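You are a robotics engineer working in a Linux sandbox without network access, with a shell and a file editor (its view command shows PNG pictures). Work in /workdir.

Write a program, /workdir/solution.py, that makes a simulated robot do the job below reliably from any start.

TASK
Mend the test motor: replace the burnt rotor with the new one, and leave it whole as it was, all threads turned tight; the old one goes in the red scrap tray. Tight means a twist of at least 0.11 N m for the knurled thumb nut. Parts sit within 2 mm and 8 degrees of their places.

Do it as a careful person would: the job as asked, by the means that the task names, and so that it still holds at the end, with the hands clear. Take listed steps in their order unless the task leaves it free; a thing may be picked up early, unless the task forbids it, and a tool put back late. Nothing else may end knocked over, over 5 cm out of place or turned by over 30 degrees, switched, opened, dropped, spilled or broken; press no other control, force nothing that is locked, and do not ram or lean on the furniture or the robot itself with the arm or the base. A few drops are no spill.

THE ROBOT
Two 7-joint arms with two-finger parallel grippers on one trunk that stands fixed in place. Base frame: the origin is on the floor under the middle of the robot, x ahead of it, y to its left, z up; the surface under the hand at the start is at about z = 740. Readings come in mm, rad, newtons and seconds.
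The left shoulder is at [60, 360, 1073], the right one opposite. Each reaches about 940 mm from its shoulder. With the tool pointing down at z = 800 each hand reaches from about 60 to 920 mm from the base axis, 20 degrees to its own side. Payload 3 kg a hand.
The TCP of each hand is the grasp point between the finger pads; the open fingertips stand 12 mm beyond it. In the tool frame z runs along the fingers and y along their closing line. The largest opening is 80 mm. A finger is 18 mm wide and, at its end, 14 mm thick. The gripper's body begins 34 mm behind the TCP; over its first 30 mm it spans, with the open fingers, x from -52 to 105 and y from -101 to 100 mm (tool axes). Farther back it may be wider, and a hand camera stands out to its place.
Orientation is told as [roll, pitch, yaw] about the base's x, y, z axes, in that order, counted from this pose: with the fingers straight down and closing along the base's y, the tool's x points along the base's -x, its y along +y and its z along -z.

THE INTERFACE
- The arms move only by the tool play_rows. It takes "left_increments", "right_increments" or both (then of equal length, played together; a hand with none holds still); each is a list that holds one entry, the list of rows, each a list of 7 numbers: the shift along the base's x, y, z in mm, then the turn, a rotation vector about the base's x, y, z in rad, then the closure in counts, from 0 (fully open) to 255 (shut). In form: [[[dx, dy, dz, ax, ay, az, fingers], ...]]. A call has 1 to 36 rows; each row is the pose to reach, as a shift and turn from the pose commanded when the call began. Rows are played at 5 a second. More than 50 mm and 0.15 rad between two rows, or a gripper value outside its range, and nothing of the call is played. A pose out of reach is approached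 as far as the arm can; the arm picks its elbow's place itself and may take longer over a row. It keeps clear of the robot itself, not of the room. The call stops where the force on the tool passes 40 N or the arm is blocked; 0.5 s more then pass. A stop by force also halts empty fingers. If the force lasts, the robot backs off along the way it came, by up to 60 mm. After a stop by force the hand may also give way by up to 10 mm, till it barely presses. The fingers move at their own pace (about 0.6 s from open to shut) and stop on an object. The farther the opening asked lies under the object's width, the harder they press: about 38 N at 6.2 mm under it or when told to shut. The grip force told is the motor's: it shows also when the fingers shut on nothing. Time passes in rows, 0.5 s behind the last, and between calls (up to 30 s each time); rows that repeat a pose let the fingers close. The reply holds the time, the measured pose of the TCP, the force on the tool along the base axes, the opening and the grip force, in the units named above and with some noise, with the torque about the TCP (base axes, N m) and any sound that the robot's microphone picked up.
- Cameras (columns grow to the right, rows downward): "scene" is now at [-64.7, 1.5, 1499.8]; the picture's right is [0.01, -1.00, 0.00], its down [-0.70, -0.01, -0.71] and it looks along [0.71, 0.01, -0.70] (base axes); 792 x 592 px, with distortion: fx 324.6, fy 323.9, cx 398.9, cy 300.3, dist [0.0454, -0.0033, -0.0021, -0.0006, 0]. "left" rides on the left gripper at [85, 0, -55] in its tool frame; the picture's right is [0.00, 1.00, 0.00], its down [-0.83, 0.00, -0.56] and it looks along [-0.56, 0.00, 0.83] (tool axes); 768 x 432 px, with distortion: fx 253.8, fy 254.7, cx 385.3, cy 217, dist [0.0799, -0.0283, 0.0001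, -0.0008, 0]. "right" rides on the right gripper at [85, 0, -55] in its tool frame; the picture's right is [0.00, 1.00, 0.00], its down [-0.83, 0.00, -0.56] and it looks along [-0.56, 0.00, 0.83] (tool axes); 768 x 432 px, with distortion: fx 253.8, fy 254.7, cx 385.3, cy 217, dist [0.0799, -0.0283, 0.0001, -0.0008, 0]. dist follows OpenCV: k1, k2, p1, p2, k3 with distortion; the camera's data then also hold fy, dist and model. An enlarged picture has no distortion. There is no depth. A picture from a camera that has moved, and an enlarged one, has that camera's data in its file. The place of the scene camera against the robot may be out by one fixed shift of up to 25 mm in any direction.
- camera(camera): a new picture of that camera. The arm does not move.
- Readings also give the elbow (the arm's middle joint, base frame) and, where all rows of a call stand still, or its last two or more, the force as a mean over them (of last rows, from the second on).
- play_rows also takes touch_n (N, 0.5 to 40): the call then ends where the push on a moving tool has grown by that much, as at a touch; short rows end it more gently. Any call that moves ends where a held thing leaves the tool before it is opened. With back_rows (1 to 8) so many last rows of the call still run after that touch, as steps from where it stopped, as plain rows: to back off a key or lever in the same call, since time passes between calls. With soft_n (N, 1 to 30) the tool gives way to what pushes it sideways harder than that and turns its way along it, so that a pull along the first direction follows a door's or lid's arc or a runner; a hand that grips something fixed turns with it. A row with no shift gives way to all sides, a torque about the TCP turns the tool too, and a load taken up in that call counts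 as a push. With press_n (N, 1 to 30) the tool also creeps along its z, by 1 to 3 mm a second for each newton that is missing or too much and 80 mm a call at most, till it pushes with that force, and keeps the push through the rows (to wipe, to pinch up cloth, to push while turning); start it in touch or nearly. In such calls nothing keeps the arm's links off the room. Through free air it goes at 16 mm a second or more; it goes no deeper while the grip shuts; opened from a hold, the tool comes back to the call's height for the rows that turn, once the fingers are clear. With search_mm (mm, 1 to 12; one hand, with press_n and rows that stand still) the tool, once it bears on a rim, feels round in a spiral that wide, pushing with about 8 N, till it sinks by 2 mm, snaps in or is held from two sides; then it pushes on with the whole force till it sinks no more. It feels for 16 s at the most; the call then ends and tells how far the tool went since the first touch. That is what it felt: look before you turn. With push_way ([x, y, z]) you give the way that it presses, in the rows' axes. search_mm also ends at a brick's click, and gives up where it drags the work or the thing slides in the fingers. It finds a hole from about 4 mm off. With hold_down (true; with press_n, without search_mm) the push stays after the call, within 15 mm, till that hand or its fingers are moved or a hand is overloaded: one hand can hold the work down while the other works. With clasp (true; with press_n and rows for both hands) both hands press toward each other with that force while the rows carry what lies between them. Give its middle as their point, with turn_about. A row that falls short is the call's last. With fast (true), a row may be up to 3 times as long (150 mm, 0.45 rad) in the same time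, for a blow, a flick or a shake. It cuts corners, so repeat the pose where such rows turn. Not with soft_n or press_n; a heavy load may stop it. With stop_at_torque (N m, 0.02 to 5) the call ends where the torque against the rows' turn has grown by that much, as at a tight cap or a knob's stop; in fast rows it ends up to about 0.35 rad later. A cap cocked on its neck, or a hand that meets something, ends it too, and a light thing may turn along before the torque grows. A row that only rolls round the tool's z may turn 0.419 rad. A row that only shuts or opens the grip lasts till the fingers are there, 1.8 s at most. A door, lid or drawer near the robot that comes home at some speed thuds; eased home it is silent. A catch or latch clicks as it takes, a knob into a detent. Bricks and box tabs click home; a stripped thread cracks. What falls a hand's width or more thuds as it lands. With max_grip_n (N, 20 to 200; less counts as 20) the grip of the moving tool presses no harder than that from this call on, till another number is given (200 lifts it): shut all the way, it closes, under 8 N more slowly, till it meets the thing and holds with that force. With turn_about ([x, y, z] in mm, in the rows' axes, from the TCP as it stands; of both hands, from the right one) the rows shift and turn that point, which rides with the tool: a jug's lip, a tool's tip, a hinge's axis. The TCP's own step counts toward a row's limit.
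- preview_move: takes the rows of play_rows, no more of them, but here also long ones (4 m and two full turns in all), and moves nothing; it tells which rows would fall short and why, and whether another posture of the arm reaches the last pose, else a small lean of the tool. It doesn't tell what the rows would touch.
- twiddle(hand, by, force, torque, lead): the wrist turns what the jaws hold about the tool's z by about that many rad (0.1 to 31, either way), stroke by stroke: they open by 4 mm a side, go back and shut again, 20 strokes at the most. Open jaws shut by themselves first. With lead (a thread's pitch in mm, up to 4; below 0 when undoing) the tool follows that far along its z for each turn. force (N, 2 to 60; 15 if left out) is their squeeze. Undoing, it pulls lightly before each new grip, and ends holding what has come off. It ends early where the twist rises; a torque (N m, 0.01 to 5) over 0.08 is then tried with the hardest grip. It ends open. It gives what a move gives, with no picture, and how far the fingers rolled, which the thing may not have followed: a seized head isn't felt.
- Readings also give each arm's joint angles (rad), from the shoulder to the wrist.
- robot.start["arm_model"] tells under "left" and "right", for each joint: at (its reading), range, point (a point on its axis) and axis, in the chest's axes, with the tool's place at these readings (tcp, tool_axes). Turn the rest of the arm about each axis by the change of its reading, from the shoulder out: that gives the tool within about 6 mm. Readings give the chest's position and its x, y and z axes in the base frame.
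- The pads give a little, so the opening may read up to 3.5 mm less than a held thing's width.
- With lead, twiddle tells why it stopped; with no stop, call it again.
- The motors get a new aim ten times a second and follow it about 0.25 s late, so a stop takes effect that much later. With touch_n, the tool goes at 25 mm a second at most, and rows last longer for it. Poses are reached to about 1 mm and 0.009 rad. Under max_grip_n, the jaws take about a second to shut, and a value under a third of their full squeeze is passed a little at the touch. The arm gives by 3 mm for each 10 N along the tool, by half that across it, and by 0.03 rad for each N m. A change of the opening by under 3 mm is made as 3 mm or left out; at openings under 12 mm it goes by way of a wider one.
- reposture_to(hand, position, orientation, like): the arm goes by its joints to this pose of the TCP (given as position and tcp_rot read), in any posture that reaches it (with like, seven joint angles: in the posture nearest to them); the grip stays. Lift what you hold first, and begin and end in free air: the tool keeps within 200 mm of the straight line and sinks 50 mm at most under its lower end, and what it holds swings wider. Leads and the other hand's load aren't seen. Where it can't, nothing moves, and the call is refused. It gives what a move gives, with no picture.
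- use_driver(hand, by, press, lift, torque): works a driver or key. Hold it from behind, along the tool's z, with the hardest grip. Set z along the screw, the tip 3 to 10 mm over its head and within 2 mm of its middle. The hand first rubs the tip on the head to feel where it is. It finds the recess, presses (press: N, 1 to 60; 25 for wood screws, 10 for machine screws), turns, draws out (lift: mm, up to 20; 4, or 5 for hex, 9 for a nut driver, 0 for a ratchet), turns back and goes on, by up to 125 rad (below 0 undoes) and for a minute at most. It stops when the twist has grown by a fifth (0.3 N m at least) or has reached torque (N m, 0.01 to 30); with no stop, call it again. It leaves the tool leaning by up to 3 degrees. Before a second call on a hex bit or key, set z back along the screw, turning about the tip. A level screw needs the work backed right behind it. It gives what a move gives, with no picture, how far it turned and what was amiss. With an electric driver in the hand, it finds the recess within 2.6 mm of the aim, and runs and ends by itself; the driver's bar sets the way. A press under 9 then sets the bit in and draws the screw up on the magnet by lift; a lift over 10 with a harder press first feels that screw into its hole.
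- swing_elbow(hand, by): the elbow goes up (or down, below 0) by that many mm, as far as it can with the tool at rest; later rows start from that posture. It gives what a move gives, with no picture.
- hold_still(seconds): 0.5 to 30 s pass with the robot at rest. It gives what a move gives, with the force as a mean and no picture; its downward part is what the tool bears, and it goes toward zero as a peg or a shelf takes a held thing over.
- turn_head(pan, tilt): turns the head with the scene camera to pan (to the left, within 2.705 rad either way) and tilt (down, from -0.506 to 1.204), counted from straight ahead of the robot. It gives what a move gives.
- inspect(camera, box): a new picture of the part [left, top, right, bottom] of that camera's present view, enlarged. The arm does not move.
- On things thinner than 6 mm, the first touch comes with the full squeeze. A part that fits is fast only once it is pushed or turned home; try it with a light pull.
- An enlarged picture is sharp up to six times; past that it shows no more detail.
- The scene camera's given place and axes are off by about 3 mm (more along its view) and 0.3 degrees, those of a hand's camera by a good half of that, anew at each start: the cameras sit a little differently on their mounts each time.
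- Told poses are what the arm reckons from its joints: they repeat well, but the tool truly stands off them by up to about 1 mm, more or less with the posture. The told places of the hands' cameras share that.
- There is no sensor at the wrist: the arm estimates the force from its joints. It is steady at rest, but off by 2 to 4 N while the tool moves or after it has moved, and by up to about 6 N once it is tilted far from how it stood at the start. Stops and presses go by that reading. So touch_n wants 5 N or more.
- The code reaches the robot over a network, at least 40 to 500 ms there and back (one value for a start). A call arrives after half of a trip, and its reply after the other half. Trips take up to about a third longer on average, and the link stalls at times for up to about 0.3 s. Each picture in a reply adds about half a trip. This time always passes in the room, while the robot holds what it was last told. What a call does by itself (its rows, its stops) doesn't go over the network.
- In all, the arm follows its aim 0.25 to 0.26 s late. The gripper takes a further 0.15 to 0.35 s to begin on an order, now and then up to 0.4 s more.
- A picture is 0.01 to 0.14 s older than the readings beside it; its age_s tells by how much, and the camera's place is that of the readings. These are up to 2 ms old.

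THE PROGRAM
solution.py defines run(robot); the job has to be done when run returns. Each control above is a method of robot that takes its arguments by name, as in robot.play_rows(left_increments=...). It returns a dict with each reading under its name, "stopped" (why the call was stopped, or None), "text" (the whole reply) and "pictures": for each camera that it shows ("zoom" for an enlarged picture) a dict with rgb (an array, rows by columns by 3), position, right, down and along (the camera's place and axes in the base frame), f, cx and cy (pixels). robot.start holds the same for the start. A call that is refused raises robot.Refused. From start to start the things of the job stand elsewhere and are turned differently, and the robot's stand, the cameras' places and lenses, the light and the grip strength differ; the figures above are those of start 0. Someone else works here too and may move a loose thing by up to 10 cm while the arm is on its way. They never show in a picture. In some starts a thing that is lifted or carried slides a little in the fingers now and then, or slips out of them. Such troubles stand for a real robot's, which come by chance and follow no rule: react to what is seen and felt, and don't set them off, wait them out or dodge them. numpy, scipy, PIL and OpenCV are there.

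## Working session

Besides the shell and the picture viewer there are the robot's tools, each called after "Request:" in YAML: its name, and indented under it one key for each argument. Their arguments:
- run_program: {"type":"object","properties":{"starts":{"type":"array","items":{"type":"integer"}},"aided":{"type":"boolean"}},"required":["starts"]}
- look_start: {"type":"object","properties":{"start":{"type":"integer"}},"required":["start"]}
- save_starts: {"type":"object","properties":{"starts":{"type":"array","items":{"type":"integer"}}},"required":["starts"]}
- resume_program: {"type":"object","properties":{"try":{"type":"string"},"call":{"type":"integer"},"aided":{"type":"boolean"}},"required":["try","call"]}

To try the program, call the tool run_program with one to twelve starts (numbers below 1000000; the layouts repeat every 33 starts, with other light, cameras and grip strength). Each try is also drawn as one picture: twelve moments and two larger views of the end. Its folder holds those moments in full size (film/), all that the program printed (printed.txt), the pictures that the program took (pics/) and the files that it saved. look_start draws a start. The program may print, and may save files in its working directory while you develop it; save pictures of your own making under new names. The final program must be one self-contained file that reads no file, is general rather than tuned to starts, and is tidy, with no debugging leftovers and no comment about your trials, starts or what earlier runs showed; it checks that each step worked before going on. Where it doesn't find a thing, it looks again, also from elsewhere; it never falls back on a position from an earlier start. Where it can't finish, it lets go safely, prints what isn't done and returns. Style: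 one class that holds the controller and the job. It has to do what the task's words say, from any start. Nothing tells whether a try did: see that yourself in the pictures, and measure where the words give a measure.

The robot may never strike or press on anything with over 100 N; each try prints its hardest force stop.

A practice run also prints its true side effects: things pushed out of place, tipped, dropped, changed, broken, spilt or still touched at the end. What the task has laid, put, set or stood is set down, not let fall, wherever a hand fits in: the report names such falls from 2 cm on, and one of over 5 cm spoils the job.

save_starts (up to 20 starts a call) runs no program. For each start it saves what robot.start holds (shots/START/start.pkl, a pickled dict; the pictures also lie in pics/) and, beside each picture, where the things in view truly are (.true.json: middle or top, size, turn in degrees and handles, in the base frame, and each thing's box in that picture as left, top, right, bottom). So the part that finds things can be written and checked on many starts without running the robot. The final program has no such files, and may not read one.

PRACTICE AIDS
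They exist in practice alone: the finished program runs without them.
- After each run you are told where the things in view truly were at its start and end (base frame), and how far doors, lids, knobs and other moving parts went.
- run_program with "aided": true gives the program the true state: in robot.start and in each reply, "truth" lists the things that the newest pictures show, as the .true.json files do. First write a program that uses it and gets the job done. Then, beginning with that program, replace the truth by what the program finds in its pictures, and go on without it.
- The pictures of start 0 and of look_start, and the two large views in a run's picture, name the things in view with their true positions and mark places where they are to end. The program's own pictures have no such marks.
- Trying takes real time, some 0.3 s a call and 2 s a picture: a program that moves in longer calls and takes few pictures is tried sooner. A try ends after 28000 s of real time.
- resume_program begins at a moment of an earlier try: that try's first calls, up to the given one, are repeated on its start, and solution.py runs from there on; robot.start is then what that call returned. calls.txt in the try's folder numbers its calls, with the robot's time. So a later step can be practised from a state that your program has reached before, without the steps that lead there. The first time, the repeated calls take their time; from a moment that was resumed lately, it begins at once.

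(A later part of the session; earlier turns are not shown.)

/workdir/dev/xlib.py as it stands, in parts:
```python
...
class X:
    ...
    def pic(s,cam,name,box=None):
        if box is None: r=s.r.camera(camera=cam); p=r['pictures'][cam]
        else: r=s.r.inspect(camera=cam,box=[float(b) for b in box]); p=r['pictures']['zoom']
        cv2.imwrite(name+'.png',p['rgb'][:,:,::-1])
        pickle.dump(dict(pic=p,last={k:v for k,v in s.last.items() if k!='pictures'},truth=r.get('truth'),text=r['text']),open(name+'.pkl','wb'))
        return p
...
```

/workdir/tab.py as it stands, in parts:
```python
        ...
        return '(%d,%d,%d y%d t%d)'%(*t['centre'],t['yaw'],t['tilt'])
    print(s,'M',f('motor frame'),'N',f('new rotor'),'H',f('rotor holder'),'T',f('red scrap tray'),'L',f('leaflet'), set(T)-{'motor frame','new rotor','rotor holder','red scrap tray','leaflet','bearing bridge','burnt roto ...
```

```bash
cd /workdir/dev; cat > kin0.py <<'E'
import pickle,numpy as np
from scipy.spatial.transform import Rotation as Rot
np.set_printoptions(precision=2,suppress=True,linewidth=180)
def load(f):
    L=[]
    with open(f,'rb') as h:
        while True:
            try: L.append(pickle.load(h))
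            except EOFError: return L
class Arm:
    def __init__(s,m,chest):
        s.at=np.array(m['at']); s.P=np.array(m['point'])+chest; s.A=np.array(m['axis']); s.A/=np.linalg.norm(s.A,axis=1)[:,None]
        s.tcp=np.array(m['tcp'])+chest; s.R=np.array(m['tool_axes']).T
    def fk(s,q):
        R=np.eye(3); t=np.zeros(3); P=[];A=[]
        for i in range(7):
            P.append(R@s.P[i]+t); A.append(R@s.A[i])
            r=Rot.from_rotvec(s.A[i]*(q[i]-s.at[i])).as_matrix()
            t=t+R@(s.P[i]-r@s.P[i]); R=R@r
        return R@s.tcp+t,R@s.R,np.array(P),np.array(A)
if __name__=='__main__':
    d=pickle.load(open('../shots/0/start.pkl','rb'))
    a=Arm(d['arm_model']['right'],np.array(d['chest position']))
    for n,k,r in load('../runs/008_start0/log.pkl'):
        q=np.array(r['right_joint angles']); p,R,P,A=a.fk(q)
        S,E,W=P[1],P[3],P[5]; u=(W-S)/np.linalg.norm(W-S); e=E-S-u*((E-S)@u); up=np.array([0,0,1])-u*u[2]; up/=np.linalg.norm(up)
        print(r['t'],np.array(r['right_position']),p-r['right_position'],q,'swivel %.1f'%np.degrees(np.arctan2(np.cross(up,e)@u,up@e)))
    for h in ('left','right'):
        a=Arm(d['arm_model'][h],np.array(d['chest position']))
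        p,R,P,A=a.fk(np.zeros(7)); print(h,p,R.T,P,A,sep='\n')
E
python3 kin0.py | awk 'NR<=6||(NR>=16&&NR<=26)||NR>=37'
```

```text
1.4 [ 720.2 -199.4 1080.4] [ 0.57 -0.28  0.13] [ 0.18  0.41  0.07  1.48 -0.03  1.25  0.26] swivel 1.6
3.1 [ 719.9 -153.2  900.2] [-0.33  0.27 -0.58] [ 0.24  0.62  0.07  1.62 -0.06  0.9   0.34] swivel 2.4
4.5 [ 719.9 -152.9  899.8] [-0.58  0.48 -1.01] [ 0.47  0.63 -0.2   1.62  0.15  0.9   1.74] swivel -6.6
5.8 [ 720.2 -152.9  859.4] [0.84 0.45 0.87] [ 0.46  0.7  -0.18  1.62  0.16  0.83  1.72] swivel -6.7
10.5 [ 719.7 -152.9  859.5] [0.54 0.04 0.81] [-0.28  0.85  0.72  1.59 -0.65  0.95 -3.03] swivel 29.7
14.0 [ 720.5 -153.4  859.3] [-0.38  0.09 -0.41] [ 0.46  0.7  -0.19  1.62  0.16  0.84  1.72] swivel -6.9
55.1 [ 720.  -152.3  863.4] [-0.23  0.99 -0.09] [ 0.47  0.69 -0.2   1.62  0.17  0.84  1.72] swivel -7.1
79.2 [ 720.3 -153.8  869.5] [-0.09  0.31 -0.15] [-0.28  0.84  0.73  1.59 -0.65  0.98 -3.24] swivel 29.8
80.3 [ 720.5 -154.1  888.7] [-0.51  0.11 -0.63] [-0.29  0.81  0.75  1.59 -0.63  1.   -3.25] swivel 29.6
82.5 [ 735.5 -213.5  887. ] [0.57 0.26 0.56] [-0.7   1.55  1.6   1.52 -1.55  1.6  -3.65] swivel 90.0
83.8 [ 734.5 -212.6  781.9] [-0.    0.34  0.33] [-0.68  1.57  1.39  1.5  -1.56  1.39 -3.65] swivel 82.9
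85.4 [ 734.  -212.6  766.4] [0.33 0.21 0.58] [-0.68  1.58  1.36  1.49 -1.57  1.37 -3.65] swivel 82.4
86.6 [ 734.1 -212.7  766.6] [0.23 0.31 0.38] [-0.68  1.58  1.36  1.49 -1.57  1.37 -3.65] swivel 82.4
88.1 [ 734.1 -212.5  896.6] [ 0.61 -0.53  1.37] [-0.71  1.46  1.54  1.53 -1.46  1.54 -3.65] swivel 83.9
90.3 [686.6  33.6 914.6] [ 0.38 -0.19 -0.64] [-0.19  1.46  1.55  1.25 -1.47  1.59 -3.4 ] swivel 85.3
93.6 [687.7  32.2 912.1] [-0.15  0.91  0.28] [-0.19  1.41  1.48  1.26 -1.39  1.53  1.85] swivel 80.0
94.9 [687.   32.1 870.9] [-0.31  0.74  0.05] [-0.19  1.44  1.43  1.27 -1.41  1.47  1.85] swivel 78.9
138.9 [687.4  31.9 875.6] [ 1.15 -0.14  1.09] [-0.19  1.47  1.47  1.26 -1.44  1.5  -3.35] swivel 81.7
142.1 [687.1  32.1 875.1] [-0.37  0.8   0.27] [-0.16  1.32  1.28  1.27 -1.25  1.38  1.84] swivel 68.1
145.1 [687.4  31.8 875.4] [-0.02  0.54  0.91] [-0.16  1.32  1.28  1.27 -1.25  1.38  1.83] swivel 68.2
146.8 [687.2  32.2 895.1] [0.05 0.64 0.19] [-0.16  1.29  1.29  1.27 -1.22  1.4   1.83] swivel 67.7
150.1 [ 829.5 -400.2  879.7] [ 0.38 -0.75  0.77] [-0.64  1.38  1.29  1.03 -1.25  1.44  0.34] swivel 70.6
151.3 [ 829.8 -400.1  765. ] [ 0.2  -0.46  0.25] [-0.59  1.53  1.2   0.96 -1.31  1.3   0.33] swivel 70.3
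153.2 [ 830.1 -399.5  752.5] [-0.4  -0.12 -0.02] [-0.56  1.51  1.12  0.94 -1.24  1.25  0.31] swivel 65.8
154.3 [ 830.  -399.6  752.5] [-0.3  -0.02 -0.02] [-0.56  1.51  1.12  0.94 -1.24  1.25  0.31] swivel 65.8
155.9 [ 830.1 -400.   883. ] [ 0.14  0.75 -0.25] [-0.62  1.32  1.21  1.03 -1.16  1.41  0.33] swivel 65.1
159.3 [ 720.  -121.1  900.1] [ 0.63 -0.38  0.14] [-0.52  1.29  1.38  1.48 -1.28  1.41 -0.67] swivel 70.9
161.0 [ 719.7 -120.   841.8] [-0.01  0.2   0.1 ] [-0.51  1.36  1.31  1.48 -1.33  1.34 -0.65] swivel 71.3
162.3 [ 719.8 -120.3  841.9] [-0.11  0.5   0.  ] [-0.51  1.36  1.31  1.48 -1.33  1.34 -0.65] swivel 71.3
165.7 [ 719.8 -120.7  899.7] [0.35 0.3  0.61] [-0.52  1.3   1.38  1.48 -1.28  1.41 -0.66] swivel 71.2
168.1 [ 860.  -281.3  898.9] [-0.04 -0.32  0.19] [-0.23  1.43  1.27  0.57 -1.24  1.53 -1.25] swivel 71.3
169.7 [ 862.8 -270.7  830.2] [ 0.21 -0.88 -1.1 ] [-0.21  1.52  1.22  0.57 -1.25  1.41 -1.25] swivel 69.8
170.9 [ 863.4 -271.4  830. ] [0.33 0.37 1.12] [-0.19  1.52  1.21  0.53 -1.24  1.42 -1.26] swivel 69.5
172.2 [ 863.5 -272.1  830. ] [ 0.02 -0.72  0.15] [-0.19  1.52  1.21  0.53 -1.24  1.42 -1.26] swivel 69.4
174.2 [ 860.2 -271.   960.6] [ 0.06  1.17 -1.  ] [-0.12  1.34  1.13  0.43 -1.08  1.58 -1.31] swivel -117.6
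176.6 [ 716.1 -119.2  900.6] [ 0.24  0.2  -0.05] [-0.48  1.11  1.19  1.52 -1.08  1.25 -0.69] swivel 56.3
180.1 [ 716.1 -118.7  901.2] [-0.01  0.73 -0.26] [-0.4   0.98  1.03  1.52 -0.89  1.17  0.81] swivel 45.6
left
[ -27.8   360.15 1980.26]
[[ 1. -0.  0.]
 [ 0.  1.  0.]
 [-0. -0.  1.]]
[[  60.1   360.2  1073.2 ]
 [  60.1   360.2  1073.2 ]
 [  60.07  360.19 1389.16]
 [ 142.63  360.23 1389.23]
 [  60.18  360.18 1773.29]
 [  60.18  360.18 1773.29]
 [ -27.79  360.12 1880.26]]
[[ 0.  0. -1.]
 [-0.  1.  0.]
 [-0.  0. -1.]
 [-0.  1.  0.]
 [ 0.  0. -1.]
 [-0.  1.  0.]
 [ 0.  0. -1.]]
right
[ -27.94 -359.78 1980.13]
[[ 1.  0.  0.]
 [-0.  1. -0.]
 [-0.  0.  1.]]
[[  60.1  -359.8  1073.2 ]
 [  60.1  -359.8  1073.2 ]
 [  60.14 -359.79 1389.18]
 [ 142.65 -359.79 1389.2 ]
 [  60.13 -359.78 1773.1 ]
 [  60.13 -359.78 1773.1 ]
 [ -27.96 -359.82 1880.13]]
[[ 0.  0.  1.]
 [ 0.  1.  0.]
 [ 0.  0.  1.]
 [ 0.  1. -0.]
 [-0.  0.  1.]
 [ 0.  1. -0.]
 [-0.  0.  1.]]
```

```bash
cd /workdir/dev; cat > kin1.py <<'E'
from kin0 import *
d=pickle.load(open('../shots/0/start.pkl','rb'))
a=Arm(d['arm_model']['right'],np.array(d['chest position']))
def step(q,p,R,w=None):
    for i in range(6):
        t,T,P,A=a.fk(q); J=np.vstack([np.cross(A,t-P).T/1000,A.T])
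        e=np.r_[(p-t)/1000,Rot.from_matrix(R@T.T).as_rotvec()]
        q=q+np.linalg.pinv(J)@e
    return q
q=np.array(d['right_joint angles'])
for n,k,r in load('../runs/008_start0/log.pkl'):
    q1=np.array(r['right_joint angles'])
    if n=='play_rows' and not r['stopped'] and 'out of reach' not in r['text']:
        p0,R0,_,_=a.fk(q); qq=q
        for row in k['right_increments'][0]:
            qq=step(qq,p0+row[:3],Rot.from_rotvec(row[3:6]).as_matrix()@R0)
        print(r['t'],len(k['right_increments'][0]),q1,qq-q1)
    q=q1
E
python3 kin1.py | awk 'NR<=9||NR>=16'
```

```text
1.4 4 [ 0.18  0.41  0.07  1.48 -0.03  1.25  0.26] [-0.   -0.    0.    0.01  0.   -0.   -0.  ]
3.1 5 [ 0.24  0.62  0.07  1.62 -0.06  0.9   0.34] [-0.    0.    0.   -0.01  0.    0.   -0.  ]
4.5 4 [ 0.47  0.63 -0.2   1.62  0.15  0.9   1.74] [-0.    0.    0.   -0.   -0.01  0.01 -0.  ]
5.8 3 [ 0.46  0.7  -0.18  1.62  0.16  0.83  1.72] [ 0.    0.   -0.    0.    0.   -0.    0.01]
10.5 16 [-0.28  0.85  0.72  1.59 -0.65  0.95 -3.03] [-0.01  0.01  0.01 -0.   -0.02  0.    0.01]
14.0 13 [ 0.46  0.7  -0.19  1.62  0.16  0.84  1.72] [ 0.01 -0.   -0.01  0.    0.01  0.   -0.  ]
18.6 16 [-0.28  0.85  0.72  1.59 -0.65  0.95 -3.02] [-0.01  0.01  0.02 -0.   -0.01  0.01  0.01]
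22.1 13 [ 0.47  0.7  -0.2   1.62  0.17  0.84  1.72] [-0.   -0.    0.    0.    0.01 -0.01 -0.01]
26.8 16 [-0.28  0.85  0.73  1.59 -0.66  0.96 -3.02] [ 0.    0.   -0.   -0.    0.01  0.   -0.  ]
55.1 13 [ 0.47  0.69 -0.2   1.62  0.17  0.84  1.72] [-0.02 -0.01  0.02  0.   -0.02 -0.01  0.01]
80.3 1 [-0.29  0.81  0.75  1.59 -0.63  1.   -3.25] [ 0. -0.  0. -0. -0.  0.  0.]
85.4 5 [-0.68  1.58  1.36  1.49 -1.57  1.37 -3.65] [-0.    0.01  0.01 -0.   -0.01  0.01 -0.  ]
86.6 1 [-0.68  1.58  1.36  1.49 -1.57  1.37 -3.65] [0. 0. 0. 0. 0. 0. 0.]
88.1 4 [-0.71  1.46  1.54  1.53 -1.46  1.54 -3.65] [ 0.   -0.02 -0.02 -0.    0.02 -0.02 -0.  ]
93.6 13 [-0.19  1.41  1.48  1.26 -1.39  1.53  1.85] [ 0.01 -0.06 -0.07  0.    0.08 -0.05 -0.02]
94.9 3 [-0.19  1.44  1.43  1.27 -1.41  1.47  1.85] [-0.    0.01  0.02 -0.   -0.02  0.01  0.01]
99.5 16 [-0.19  1.46  1.45  1.26 -1.43  1.49 -3.35] [-0.    0.06  0.07  0.   -0.08  0.05  0.  ]
102.8 13 [-0.16  1.31  1.27  1.28 -1.24  1.37  1.84] [ 0.    0.   -0.   -0.01  0.01  0.   -0.01]
107.5 16 [-0.19  1.46  1.46  1.26 -1.44  1.5  -3.35] [ 0.    0.    0.01  0.   -0.01  0.01  0.01]
110.8 13 [-0.16  1.32  1.27  1.27 -1.25  1.37  1.83] [-0.    0.    0.   -0.    0.01 -0.   -0.  ]
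115.3 16 [-0.19  1.47  1.46  1.26 -1.44  1.5  -3.35] [ 0.01  0.    0.   -0.01 -0.    0.01 -0.  ]
118.6 13 [-0.16  1.32  1.27  1.27 -1.24  1.37  1.83] [-0.01  0.01  0.01  0.   -0.01  0.01 -0.  ]
123.2 16 [-0.19  1.47  1.46  1.26 -1.44  1.5  -3.35] [ 0.  0.  0. -0. -0.  0. -0.]
126.5 13 [-0.16  1.32  1.28  1.27 -1.24  1.38  1.83] [-0.    0.01  0.01 -0.   -0.01  0.01 -0.  ]
131.2 16 [-0.19  1.46  1.46  1.26 -1.44  1.5  -3.35] [ 0.    0.01  0.01 -0.01 -0.01  0.01  0.  ]
134.4 13 [-0.16  1.32  1.28  1.27 -1.25  1.38  1.84] [-0.   -0.   -0.    0.    0.01 -0.   -0.01]
138.9 16 [-0.19  1.47  1.47  1.26 -1.44  1.5  -3.35] [ 0.01  0.    0.   -0.01 -0.    0.01  0.01]
142.1 13 [-0.16  1.32  1.28  1.27 -1.25  1.38  1.84] [-0.01  0.01  0.01 -0.01 -0.01  0.01 -0.01]
146.8 1 [-0.16  1.29  1.29  1.27 -1.22  1.4   1.83] [-0.    0.    0.01 -0.   -0.01  0.01  0.  ]
150.1 12 [-0.64  1.38  1.29  1.03 -1.25  1.44  0.34] [-0.    0.    0.01  0.01 -0.02 -0.    0.01]
151.3 3 [-0.59  1.53  1.2   0.96 -1.31  1.3   0.33] [-0.    0.    0.01 -0.   -0.    0.   -0.01]
154.3 1 [-0.56  1.51  1.12  0.94 -1.24  1.25  0.31] [-0. -0.  0.  0. -0.  0.  0.]
155.9 4 [-0.62  1.32  1.21  1.03 -1.16  1.41  0.33] [-0.    0.    0.01  0.   -0.01  0.    0.  ]
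159.3 13 [-0.52  1.29  1.38  1.48 -1.28  1.41 -0.67] [ 0.01 -0.01 -0.01 -0.    0.01 -0.01 -0.  ]
161.0 4 [-0.51  1.36  1.31  1.48 -1.33  1.34 -0.65] [-0. -0. -0. -0.  0. -0. -0.]
162.3 1 [-0.51  1.36  1.31  1.48 -1.33  1.34 -0.65] [-0. -0.  0.  0.  0.  0.  0.]
165.7 12 [-0.52  1.3   1.38  1.48 -1.28  1.41 -0.66] [ 0.  0. -0.  0. -0.  0.  0.]
168.1 6 [-0.23  1.43  1.27  0.57 -1.24  1.53 -1.25] [ 0.01  0.01  0.03 -0.01 -0.03  0.01 -0.  ]
172.2 1 [-0.19  1.52  1.21  0.53 -1.24  1.42 -1.26] [ 0. -0.  0. -0.  0. -0.  0.]
174.2 4 [-0.12  1.34  1.13  0.43 -1.08  1.58 -1.31] [ 0.12 -0.03 -0.49 -0.12  0.46 -0.02 -0.08]
176.6 6 [-0.48  1.11  1.19  1.52 -1.08  1.25 -0.69] [  3.91   4.01   5.25 -14.73  -8.49  -6.2   -0.49]
180.1 13 [-0.4   0.98  1.03  1.52 -0.89  1.17  0.81] [ 0.    0.    0.   -0.01 -0.01  0.01 -0.  ]
```

```bash
cd /workdir/dev; cat > viz.py <<'E'
import numpy as np,cv2,pickle,json
def proj(pic,P):
    P=np.atleast_2d(P); q=(P-pic['position'])@np.array([pic['right'],pic['down'],pic['along']]).T
    x,y=q[:,0]/q[:,2],q[:,1]/q[:,2]
    if 'dist' in pic:
        k1,k2,p1,p2,k3=pic['dist']; r=x*x+y*y; g=1+k1*r+k2*r*r+k3*r**3
        x,y=x*g+2*p1*x*y+p2*(r+2*x*x),y*g+p1*(r+2*y*y)+2*p2*x*y
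    return np.c_[pic['cx']+pic['f']*x,pic['cy']+pic.get('fy',pic['f'])*y]
def ray(pic,uv):
    uv=np.atleast_2d(np.array(uv,float))
    K=np.array([[pic['f'],0,pic['cx']],[0,pic.get('fy',pic['f']),pic['cy']],[0,0,1]])
    n=cv2.undistortPoints(uv[:,None],K,np.array(pic.get('dist',np.zeros(5))))[:,0]
    return np.c_[n,np.ones(len(n))]@np.array([pic['right'],pic['down'],pic['along']])
def onplane(pic,uv,v,ax=2):
    r=ray(pic,uv); c=np.array(pic['position']); return c+r*((v-c[ax])/r[:,ax])[:,None]
def truth(s):
    T={}
    for c in ('scene','left','right'):
        for t in json.load(open(f'/workdir/shots/{s}/pics/000_{c}.true.json'))['things']:
            if 'top' not in t: T[t['name']]=t
    return T
def start(s): return pickle.load(open(f'/workdir/shots/{s}/start.pkl','rb'))
def shot(f): return pickle.load(open(f,'rb'))
E
python3 - <<'E'
from viz import *
np.set_printoptions(precision=1,suppress=True)
p=start(11)['pictures']['right']
print('leaflet 11 (472,-100,88): top',onplane(p,[(334,157),(760,171)],1005),'foot',onplane(p,[(364,184),(640,190),(363,59),(674,64)],740))
p=start(29)['pictures']['right']
print('leaflet 29 (519,-114,90): top',onplane(p,[(453,144),(760,142)],1005),'foot',onplane(p,[(411,178),(700,176),(417,50)],740))
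S=1235/768
p=shot('../runs/005_start0/a1.pkl')['pic']
print('plate',onplane(p,np.array([(353,76),(870,76)])/S,748)); print('nest',onplane(p,np.array([(415,197),(807,197),(444,227),(778,227)])/S,756))
print('bridge',onplane(p,np.array([(395,359),(827,359),(600,473)])/S,842),'nuts',onplane(p,np.array([(431,444),(789,444),(381,442),(482,442)])/S,855),'bush',onplane(p,np.array([(610,423),(567,423),(653,423)])/S,845))
p=shot('../runs/007_start0/c7.pkl')['pic']; S=582/768
P=onplane(p,(np.array([(1224,499),(1229,499),(1275,499),(1299,499),(1309,499),(1346,499),(1500,499),(1537,499),(1548,499),(1613,499),(1676,499),(1680,499)])-[1164,330])/S,754.5)
print(np.linalg.norm(P-P[0],axis=1))
E
python3 - <<'E'
import cv2
a=cv2.imread('/workdir/runs/007_start0/c7.png')[130:320,50:720]; a=cv2.resize(a,None,fx=2.5,fy=2.5,interpolation=cv2.INTER_CUBIC)
b=cv2.imread('/workdir/runs/008_start0/e2.png')[::-1]; c=cv2.imread('/workdir/runs/008_start0/e1.png')[::-1]
import numpy as np
r=np.hstack([b,c]); r=np.pad(r,((0,0),(0,a.shape[1]-r.shape[1]),(0,0)))
cv2.imwrite('/workdir/pics/v.png',np.vstack([a,r]))
E
```

```text
leaflet 11 (472,-100,88): top [[ 409.7 -306.2 1005. ]
 [ 420.1  -46.4 1005. ]] foot [[ 562.1 -313.5  740. ]
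 [ 577.1  174.1  740. ]
 [ 374.6 -305.1  740. ]
 [ 385.6  115.   740. ]]
leaflet 29 (519,-114,90): top [[ 464.1 -324.  1005. ]
 [ 464.3 -127.3 1005. ]] foot [[ 615.2 -321.1  740. ]
 [ 615.5  189.   740. ]
 [ 421.2 -324.5  740. ]]
plate [[ 672.5 -181.9  748. ]
 [ 672.7  -59.3  748. ]]
nest [[ 698.  -168.6  756. ]
 [ 698.1  -73.   756. ]
 [ 705.  -162.1  756. ]
 [ 705.1  -79.6  756. ]]
bridge [[ 708.5 -161.1  842. ]
 [ 708.6  -80.1  842. ]
 [ 731.7 -122.9  842. ]] nuts [[ 720.  -153.7  855. ]
 [ 720.1  -87.9  855. ]
 [ 719.6 -162.8  855. ]
 [ 719.6 -144.3  855. ]] bush [[ 720.  -120.8  845. ]
 [ 720.  -129.   845. ]
 [ 720.  -112.6  845. ]]
[ 0.   1.1 10.8 15.9 18.  25.8 58.3 66.1 68.5 82.2 95.5 96.3]
```

View /workdir/pics/v.png

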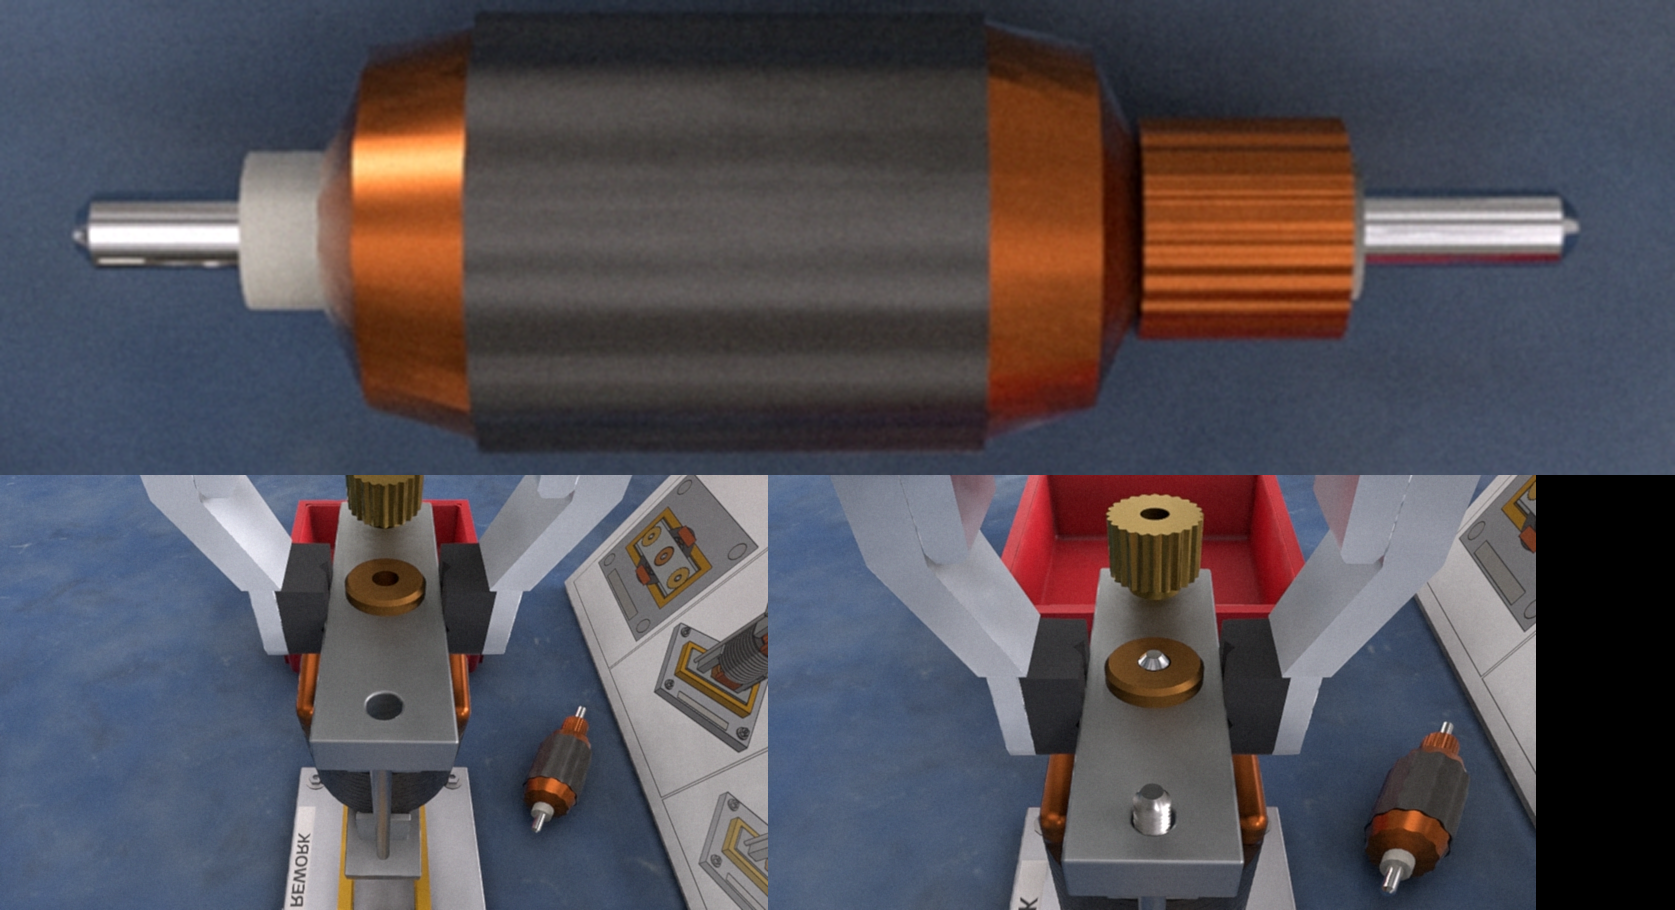

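```bash
cd /workdir/dev; cat > geo.py <<'E'
import numpy as np
from scipy.spatial.transform import Rotation as Rot
from viz import *
UP=np.array([0,0,1.]); DOWN=np.diag([-1.,1,-1])
def unit(v): v=np.asarray(v,float); return v/np.linalg.norm(v,axis=-1,keepdims=True)
def turn(v): return Rot.from_rotvec(v).as_matrix()
def flat(a): return np.array([np.cos(a),np.sin(a),0.])
def frame(z,y):
    z=unit(z); y=unit(y-z*(y@z)); return np.c_[np.cross(y,z),y,z]
def box(lo,hi,p=np.zeros(3),R=np.eye(3)):
    lo,hi=np.array(lo,float),np.array(hi,float); return np.vstack([p+R@(lo+hi)/2,np.abs(hi-lo)/2,R.T])
def moved(b,p,R):
    out=np.einsum('...ij,bkj->...bki',R,b); out[...,0,:]+=p[...,None,:]; out[...,1,:]=b[:,1]; return out
def box_gap(a,b):
    a=a[...,None,:,:]; u,v=np.broadcast_arrays(a[...,2:,:],b[:,2:])
    c=np.cross(u[...,:,None,:],v[...,None,:,:]).reshape(*u.shape[:-2],9,3)
    n=np.concatenate([u,v,c],-2); l=np.linalg.norm(n,axis=-1)
    reach=np.abs(n@np.swapaxes(u,-1,-2))@a[...,1,:,None]+np.abs(n@np.swapaxes(v,-1,-2))@b[:,1,:,None]
    g=(np.abs(n@(b[:,0]-a[...,0,:])[...,None])-reach)[...,0]
    return np.where(l>1e-3,g/np.maximum(l,1e-3),-np.inf).max(-1)
def point_gap(p,b):
    d=np.abs(np.einsum('bij,...bj->...bi',b[:,2:],p[...,None,:]-b[:,0]))-b[:,1]
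    return np.linalg.norm(np.maximum(d,0),axis=-1)+np.minimum(d.max(-1),0)
HAND=np.array([box((-24,-101,-60),(24,101,-34)),box((-33,-101,-126),(33,101,-60)),box((-52,-25,-100),(-20,25,-45)),box((62,-22,-85),(105,22,-34)),box((20,-10,-105),(80,10,-50))])
def fingers(w):
    return np.array([box((-x,s*w/2,a),(x,s*(w/2+t),b)) for s in(-1,1) for x,t,a,b in((9,14,-8,12),(10,21,-20,-8),(11,27,-34,-20))])
# link (joint index it follows), x,y,z from joint 6 in the zero posture, radius
LINKS=np.array([(3,82,0,-384,72),(3,40,0,-330,62),(4,0,0,-265,57),(4,0,10,-210,56),(4,0,45,-160,48),(4,0,70,-120,42),(4,0,85,-80,40),(4,0,85,-40,45),(4,0,80,0,52),
 (5,0,10,0,56),(5,-44,0,-10,55),(5,-88,0,-35,48),(5,-88,0,20,48),(6,-88,0,70,47),(6,-148,0,85,30),(6,-28,0,85,30)],float)
class Arm:
    def __init__(s,d,h):
        m=d['arm_model'][h]; c=np.array(d['chest position']); s.side=1 if h=='left' else -1
        s.at=np.array(m['at']); s.P=np.array(m['point'])+c; s.A=unit(m['axis']); s.lim=np.array(m['range'])
        s.tcp=np.array(m['tcp'])+c; s.R=np.array(m['tool_axes']).T
        R,t=s.chain(np.zeros(7)); w=R[5]@s.P[5]+t[5]; s.k=LINKS[:,0].astype(int)
        s.S=np.einsum('kji,kj->ki',R[s.k],w+LINKS[:,1:4]*[1,-s.side,1]-t[s.k])
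    def chain(s,q):
        r=turn((s.A*(q-s.at)[...,None]).reshape(-1,3)).reshape(*q.shape,3,3); R=[r[...,0,:,:]]; t=[s.P[0]-R[0]@s.P[0]]
        for i in range(1,7):
            R.append(R[-1]@r[...,i,:,:]); t.append(t[-1]+(R[-2]-R[-1])@s.P[i])
        return np.stack(R,-3),np.stack(t,-2)
    def err(s,q,p,T):
        R,t=s.chain(q); tcp=R[...,6,:,:]@s.tcp+t[...,6,:]; A=np.einsum('...kij,kj->...ki',R,s.A); P=np.einsum('...kij,kj->...ki',R,s.P)+t
        J=np.concatenate([np.cross(A,tcp[...,None,:]-P)/1000,A],-1)
        return np.concatenate([(p-tcp)/1000,Rot.from_matrix(T@np.swapaxes(R[...,6,:,:]@s.R,-1,-2)).as_rotvec()],-1),J
    def ik(s,p,T):
        n=len(p); q=np.tile([0,.6,0,1.5,0,1.,0],(n,1)); d=p-s.P[0]; az=np.arctan2(d[:,1],d[:,0]); q[:,0]=az*s.A[0,2]
        e,J=s.err(q,p,T); R,_=s.chain(q); D=T@np.swapaxes(R[:,6]@s.R,-1,-2); q[:,6]=np.arctan2(D[:,1,0]-D[:,0,1],D[:,0,0]+D[:,1,1])*J[:,6,5]
        for i in range(30):
            e,J=s.err(q,p,T); J[:,2]=0
            dq=(J@np.linalg.solve(np.swapaxes(J,1,2)@J+1e-5*np.eye(6),e[...,None]))[...,0]
            q+=dq*np.minimum(1,.3/np.abs(dq).max(1,keepdims=True).clip(1e-9)); q[:,3]=q[:,3].clip(.55)
        mid=s.lim[6].mean(); q[:,6]=(q[:,6]-mid+np.pi)%(2*np.pi)+mid-np.pi
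        ok=(np.abs(e).max(1)<3e-4)&((q>s.lim[:,0]+.05)&(q<s.lim[:,1]-.05)).all(1)
        return q,ok
    def spheres(s,q):
        R,t=s.chain(q); return np.einsum('...kij,kj->...ki',R[...,s.k,:,:],s.S)+t[...,s.k,:]
    def clear(s,p,T,w,obs):
        p=np.array(p,float); T=np.array(T); q,ok=s.ik(p,T); g=np.full((len(p),3),-99.)
        if ok.any():
            g[ok,0]=(point_gap(s.spheres(q[ok]),obs).min(-1)-LINKS[:,4]).min(-1)
            g[ok,1]=box_gap(moved(HAND,p[ok],T[ok]),obs).min((1,2)); g[ok,2]=box_gap(moved(fingers(w),p[ok],T[ok]),obs).min((1,2))
        return g,q
def world(T,stage='whole'):
    def pr(n): t=T[n]; return np.array([*t['centre'][:2],740.]),turn(UP*np.radians(t['yaw']-90))
    o=[box((0,-900,700),(1200,900,740))]
    p,R=pr('leaflet'); o+=[box((-10,-210,0),(0,210,306),p+R@[96,0,0],R@turn([0,-np.radians(29.7),0])),box((-97,-210,0),(-55,210,255),p,R)]
    p,R=pr('red scrap tray'); o+=[box(a,b,p,R) for a,b in(((-65,-80,0),(-56,80,40)),((56,-80,0),(65,80,40)),((-65,-80,0),(65,-71,40)),((-65,71,0),(65,80,40)))]
    if 'rotor holder' in T: p,R=pr('rotor holder'); o+=[box((-30,-35,0),(30,35,16),p,R)]
    p,R=pr('motor frame'); o+=[box(a,b,p,R) for a,b in(((-48,-61,0),(48,61,11)),((-22,-48,0),(22,48,16)),((-25,-25,0),(25,25,70)),((-25,-13,0),(25,13,79)),((-2.5,-35.5,0),(2.5,-30.5,107)),((-2.5,30.5,0),(2.5,35.5,107)))]
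    if stage=='whole': o+=[box((-12,-42,70),(12,42,115),p,R)]
    return np.array(o)
E
cat > an1.py <<'E'
from geo import *
np.set_printoptions(precision=0,suppress=True,linewidth=200)
def f(g): return '%4d/%3d'%(g[0],min(g[1:])) if g[0]>-99 else '    --  '
def best(a,p,T,w,o,lab):
    g,q=a.clear(p,T,w,o); sc=np.minimum(g[:,0]/3,g[:,1:].min(1)); i=sc.argmax(); return f(g[i])+(' %-9s'%str(lab[i]).replace(' ','') if g[i,0]>-99 else ' '*10)
for s in range(33):
    T=truth(s); d=start(s); M=np.array(T['motor frame']['centre'],float); o=world(T,'open'); line='%2d %4d %4d '%(s,*M[:2])
    for h in('left','right'):
        a=Arm(d,h); line+=' |'+h[0]
        for al,z in((0,833),(45,838)):
            P=[];R=[];lab=[]
            for az in range(0,360,10):
                u=flat(np.radians(az)); zz=-UP*np.cos(np.radians(al))-u*np.sin(np.radians(al))
                P.append([*M[:2],z]); R.append(frame(zz,np.cross(u,UP))); lab.append(az)
            line+=best(a,P,R,22,o,lab)[:13]
        P=[];R=[];lab=[]; C=np.array(T['red scrap tray']['centre'],float)
        for al in (55,):
          for az in range(0,360,15):
            u=flat(np.radians(az)); c,sn=np.cos(np.radians(al)),np.sin(np.radians(al)); zz=-UP*c-u*sn
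            for sg in(1,-1):
                P.append([*(C+u*28)[:2],745+83*c]); R.append(frame(zz,sg*np.cross(u,UP))); lab.append(az)
        line+=' tray55'+best(a,P,R,24,o,lab)[:13]
        P=[];R=[];lab=[]
        for al in (0,15):
          for az in range(0,360,15):
            u=flat(np.radians(az)); c,sn=np.cos(np.radians(al)),np.sin(np.radians(al)); zz=-UP*c-u*sn
            for sg in(1,-1):
                P.append([*C[:2],759]); R.append(frame(zz,sg*np.cross(u,UP))); lab.append((al,az))
        line+=' flat'+best(a,P,R,40,o,lab)
    print(line)
E
python3 an1.py
python3 - <<'E'
from geo import *
ims=[]
for s in (1,12):
    d=start(s); p=d['pictures']['scene']; im=p['rgb'][:,:,::-1].copy()
    for h in('left','right'):
        a=Arm(d,h); S=a.spheres(a.at)
        for c,r in zip(S,LINKS[:,4]):
            z=(c-p['position'])@p['along']; v=unit(c-p['position']); e1=unit(np.cross(v,UP)); e2=np.cross(v,e1); t=np.linspace(0,6.3,30)[:,None]
            cv2.polylines(im,[proj(p,c+r*(e1*np.cos(t)+e2*np.sin(t))).astype(np.int32)],True,(0,0,255),1)
    ims.append(im[:340])
cv2.imwrite('../pics/v.png',np.hstack(ims))
E
```

```text
 0  720 -120  |l    --         60/  2 80   tray55  43/  9 90   flat  70/  7 (0,165)   |r  79/  2 260   60/  2 260  tray55  16/  1 285  flat  18/  5 (15,195) 
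 1  770  -20  |l  43/  2 260   60/  2 80   tray55  43/  9 90   flat  70/  7 (0,165)   |r  79/  2 260   60/  2 260  tray55 -25/ -4 240  flat    --            
 2  720  -20  |l  79/  2 260   60/  2 80   tray55  43/  9 90   flat  71/  7 (0,165)   |r  79/  2 260   60/  2 260  tray55  16/  1 255  flat    --            
 3  720   30  |l  79/  2 260   60/  2 80   tray55  43/  9 90   flat  70/  7 (0,165)   |r  79/  2 260   60/  2 260  tray55  -8/  1 255  flat    --            
 4  720  -20  |l  79/  2 260   60/  2 80   tray55  43/  9 90   flat  71/  7 (0,165)   |r  79/  2 260   60/  2 260  tray55  16/  1 255  flat    --            
 5  720   80  |l  79/  2 260   60/  2 80   tray55  32/ 12 165  flat  70/  7 (0,165)   |r  78/  2 260   60/  2 260  tray55    --        flat    --            
 6  770   30  |l  79/  2 260   60/  2 80   tray55  43/  9 90   flat  71/  7 (0,165)   |r    --         60/  2 260  tray55    --        flat    --            
 7  720   80  |l  79/  2 260   60/  2 80   tray55  43/  9 90   flat  67/  7 (0,165)   |r  60/  2 260   60/  2 260  tray55    --        flat    --            
 8  720   30  |l  79/  2 260   60/  2 80   tray55  43/  9 90   flat  71/  7 (0,165)   |r  79/  2 260   60/  2 260  tray55  -1/  1 255  flat    --            
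 9  720  -70  |l  71/  2 260   60/  2 80   tray55  43/  9 90   flat  58/  7 (0,165)   |r  79/  2 260   60/  2 260  tray55  16/  1 255  flat -16/  5 (15,225) 
10  770   30  |l  79/  2 260   60/  2 80   tray55  43/ 12 90   flat  46/  7 (0,150)   |r    --         60/  2 260  tray55 -12/ -4 210  flat    --            
11  720  -70  |l  79/  2 260   60/  2 80   tray55  43/  9 90   flat  71/  7 (0,165)   |r  79/  2 260   60/  2 260  tray55  16/  1 255  flat   3/  5 (15,225) 
12  720  -70  |l  55/  2 260   60/  2 80   tray55  43/ 12 180  flat  59/  7 (0,165)   |r  74/  2 260   60/  2 260  tray55  16/  1 255  flat -34/  5 (15,225) 
13  720  -70  |l  69/  2 260   60/  2 80   tray55  43/  9 90   flat  48/  7 (0,165)   |r  79/  2 260   60/  2 260  tray55  16/  1 255  flat -19/  5 (15,225) 
14  720   30  |l  79/  2 260   60/  2 80   tray55  43/  9 90   flat  70/  7 (0,165)   |r  79/  2 260   60/  2 260  tray55 -14/  1 255  flat    --            
15  770   30  |l  71/  2 260   60/  2 80   tray55  43/  9 90   flat  62/  7 (0,165)   |r    --         60/  2 260  tray55    --        flat    --            
16  770  -20  |l  47/  2 260   60/  2 80   tray55  43/  9 90   flat  70/  7 (0,165)   |r  79/  2 260   60/  2 260  tray55 -25/ -4 240  flat    --            
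17  720 -120  |l    --         60/  2 80   tray55  43/  9 90   flat  65/  7 (0,165)   |r  79/  2 260   60/  2 260  tray55  16/  1 285  flat  14/  5 (15,270) 
18  770   30  |l  75/  2 260   60/  2 80   tray55  43/  9 90   flat  48/  7 (0,165)   |r    --         60/  2 260  tray55    --        flat    --            
19  720   30  |l  67/  2 260   60/  2 80   tray55  43/  9 90   flat  68/  7 (0,165)   |r  60/  2 260   60/  2 260  tray55 -11/  1 255  flat    --            
20  770  -70  |l    --         49/  2 80   tray55  43/  9 90   flat  61/  7 (0,165)   |r  72/  2 260   60/  2 260  tray55   3/  1 255  flat    --            
21  720 -120  |l    --         60/  2 80   tray55  43/  9 90   flat  70/  7 (0,165)   |r  79/  2 260   60/  2 260  tray55  16/  1 285  flat  15/  5 (15,285) 
22  720   80  |l  79/  2 260   60/  2 80   tray55  43/  9 90   flat  70/  7 (0,165)   |r  63/  2 260   60/  2 260  tray55    --        flat    --            
23  720  -20  |l  79/  2 260   60/  2 80   tray55  43/  9 90   flat  70/  7 (0,165)   |r  79/  2 260   60/  2 260  tray55  16/  1 255  flat    --            
24  720   80  |l  79/  2 260   60/  2 80   tray55  43/  9 90   flat  70/  7 (0,165)   |r  79/  2 260   60/  2 260  tray55    --        flat    --            
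25  720  -20  |l  73/  2 260   60/  2 80   tray55  43/ 12 180  flat  71/  7 (0,165)   |r  77/  2 260   60/  2 260  tray55  14/  1 255  flat    --            
26  770  -70  |l    --         60/  2 80   tray55  43/  9 90   flat  71/  7 (0,165)   |r  79/  2 260   60/  2 260  tray55   7/  1 255  flat    --            
27  720  -70  |l  75/  2 260   60/  2 80   tray55  43/  9 90   flat  71/  7 (0,165)   |r  79/  2 260   60/  2 260  tray55  16/  1 255  flat -10/  5 (15,225) 
28  720  -70  |l  79/  2 260   60/  2 80   tray55  43/ 12 180  flat  70/  7 (0,165)   |r  79/  2 260   60/  2 260  tray55  16/  1 255  flat  -2/  5 (15,225) 
29  770 -120  |l    --         48/  2 100  tray55  43/  9 90   flat  69/  7 (0,165)   |r  79/  2 260   60/  2 260  tray55  16/  1 255  flat    --            
30  720  -20  |l  79/  2 260   60/  2 80   tray55  43/  9 90   flat  71/  7 (0,165)   |r  79/  2 260   60/  2 260  tray55  16/  1 255  flat    --            
31  720   30  |l  79/  2 260   60/  2 80   tray55  43/  9 90   flat  71/  7 (0,165)   |r  79/  2 260   60/  2 260  tray55  -7/  1 255  flat    --            
32  770  -20  |l  36/  2 260   60/  2 80   tray55  43/ 12 180  flat  71/  7 (0,165)   |r  60/  2 260   60/  2 260  tray55 -27/  1 255  flat    --            
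```

View /workdir/pics/v.png

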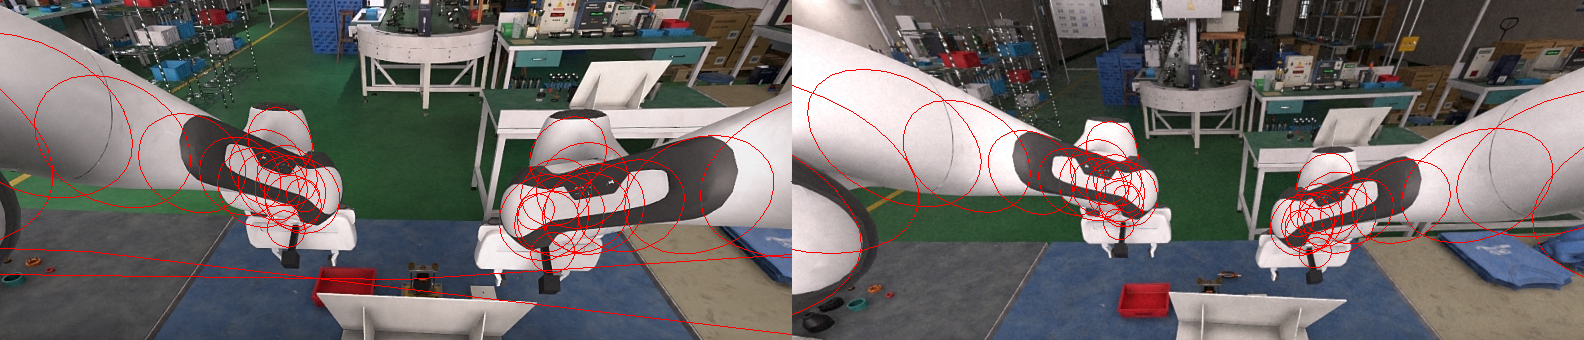

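```bash
cd /workdir/dev; python3 - <<'E'
from geo import *
import geo
ims=[]
for s in (1,13):
    d=start(s); p=d['pictures']['scene']; im=cv2.resize(p['rgb'][:,:,::-1],None,fx=2,fy=2,interpolation=cv2.INTER_CUBIC)
    for sg,col in((1,(0,0,255)),(-1,(0,255,0))):
      geo.LINKS[:,2]=np.abs(geo.LINKS[:,2])*sg
      for h in('left','right'):
        a=Arm(d,h); S=a.spheres(a.at)
        for c,r in list(zip(S,LINKS[:,4]))[3:9]:
            v=unit(c-p['position']); e1=unit(np.cross(v,UP)); e2=np.cross(v,e1); t=np.linspace(0,6.3,30)[:,None]
            cv2.polylines(im,[(2*proj(p,c+r*(e1*np.cos(t)+e2*np.sin(t)))).astype(np.int32)],True,col,1)
    ims.append(im[60:560])
cv2.imwrite('../pics/v.png',np.vstack(ims))
E
```

```text
(no output)
```

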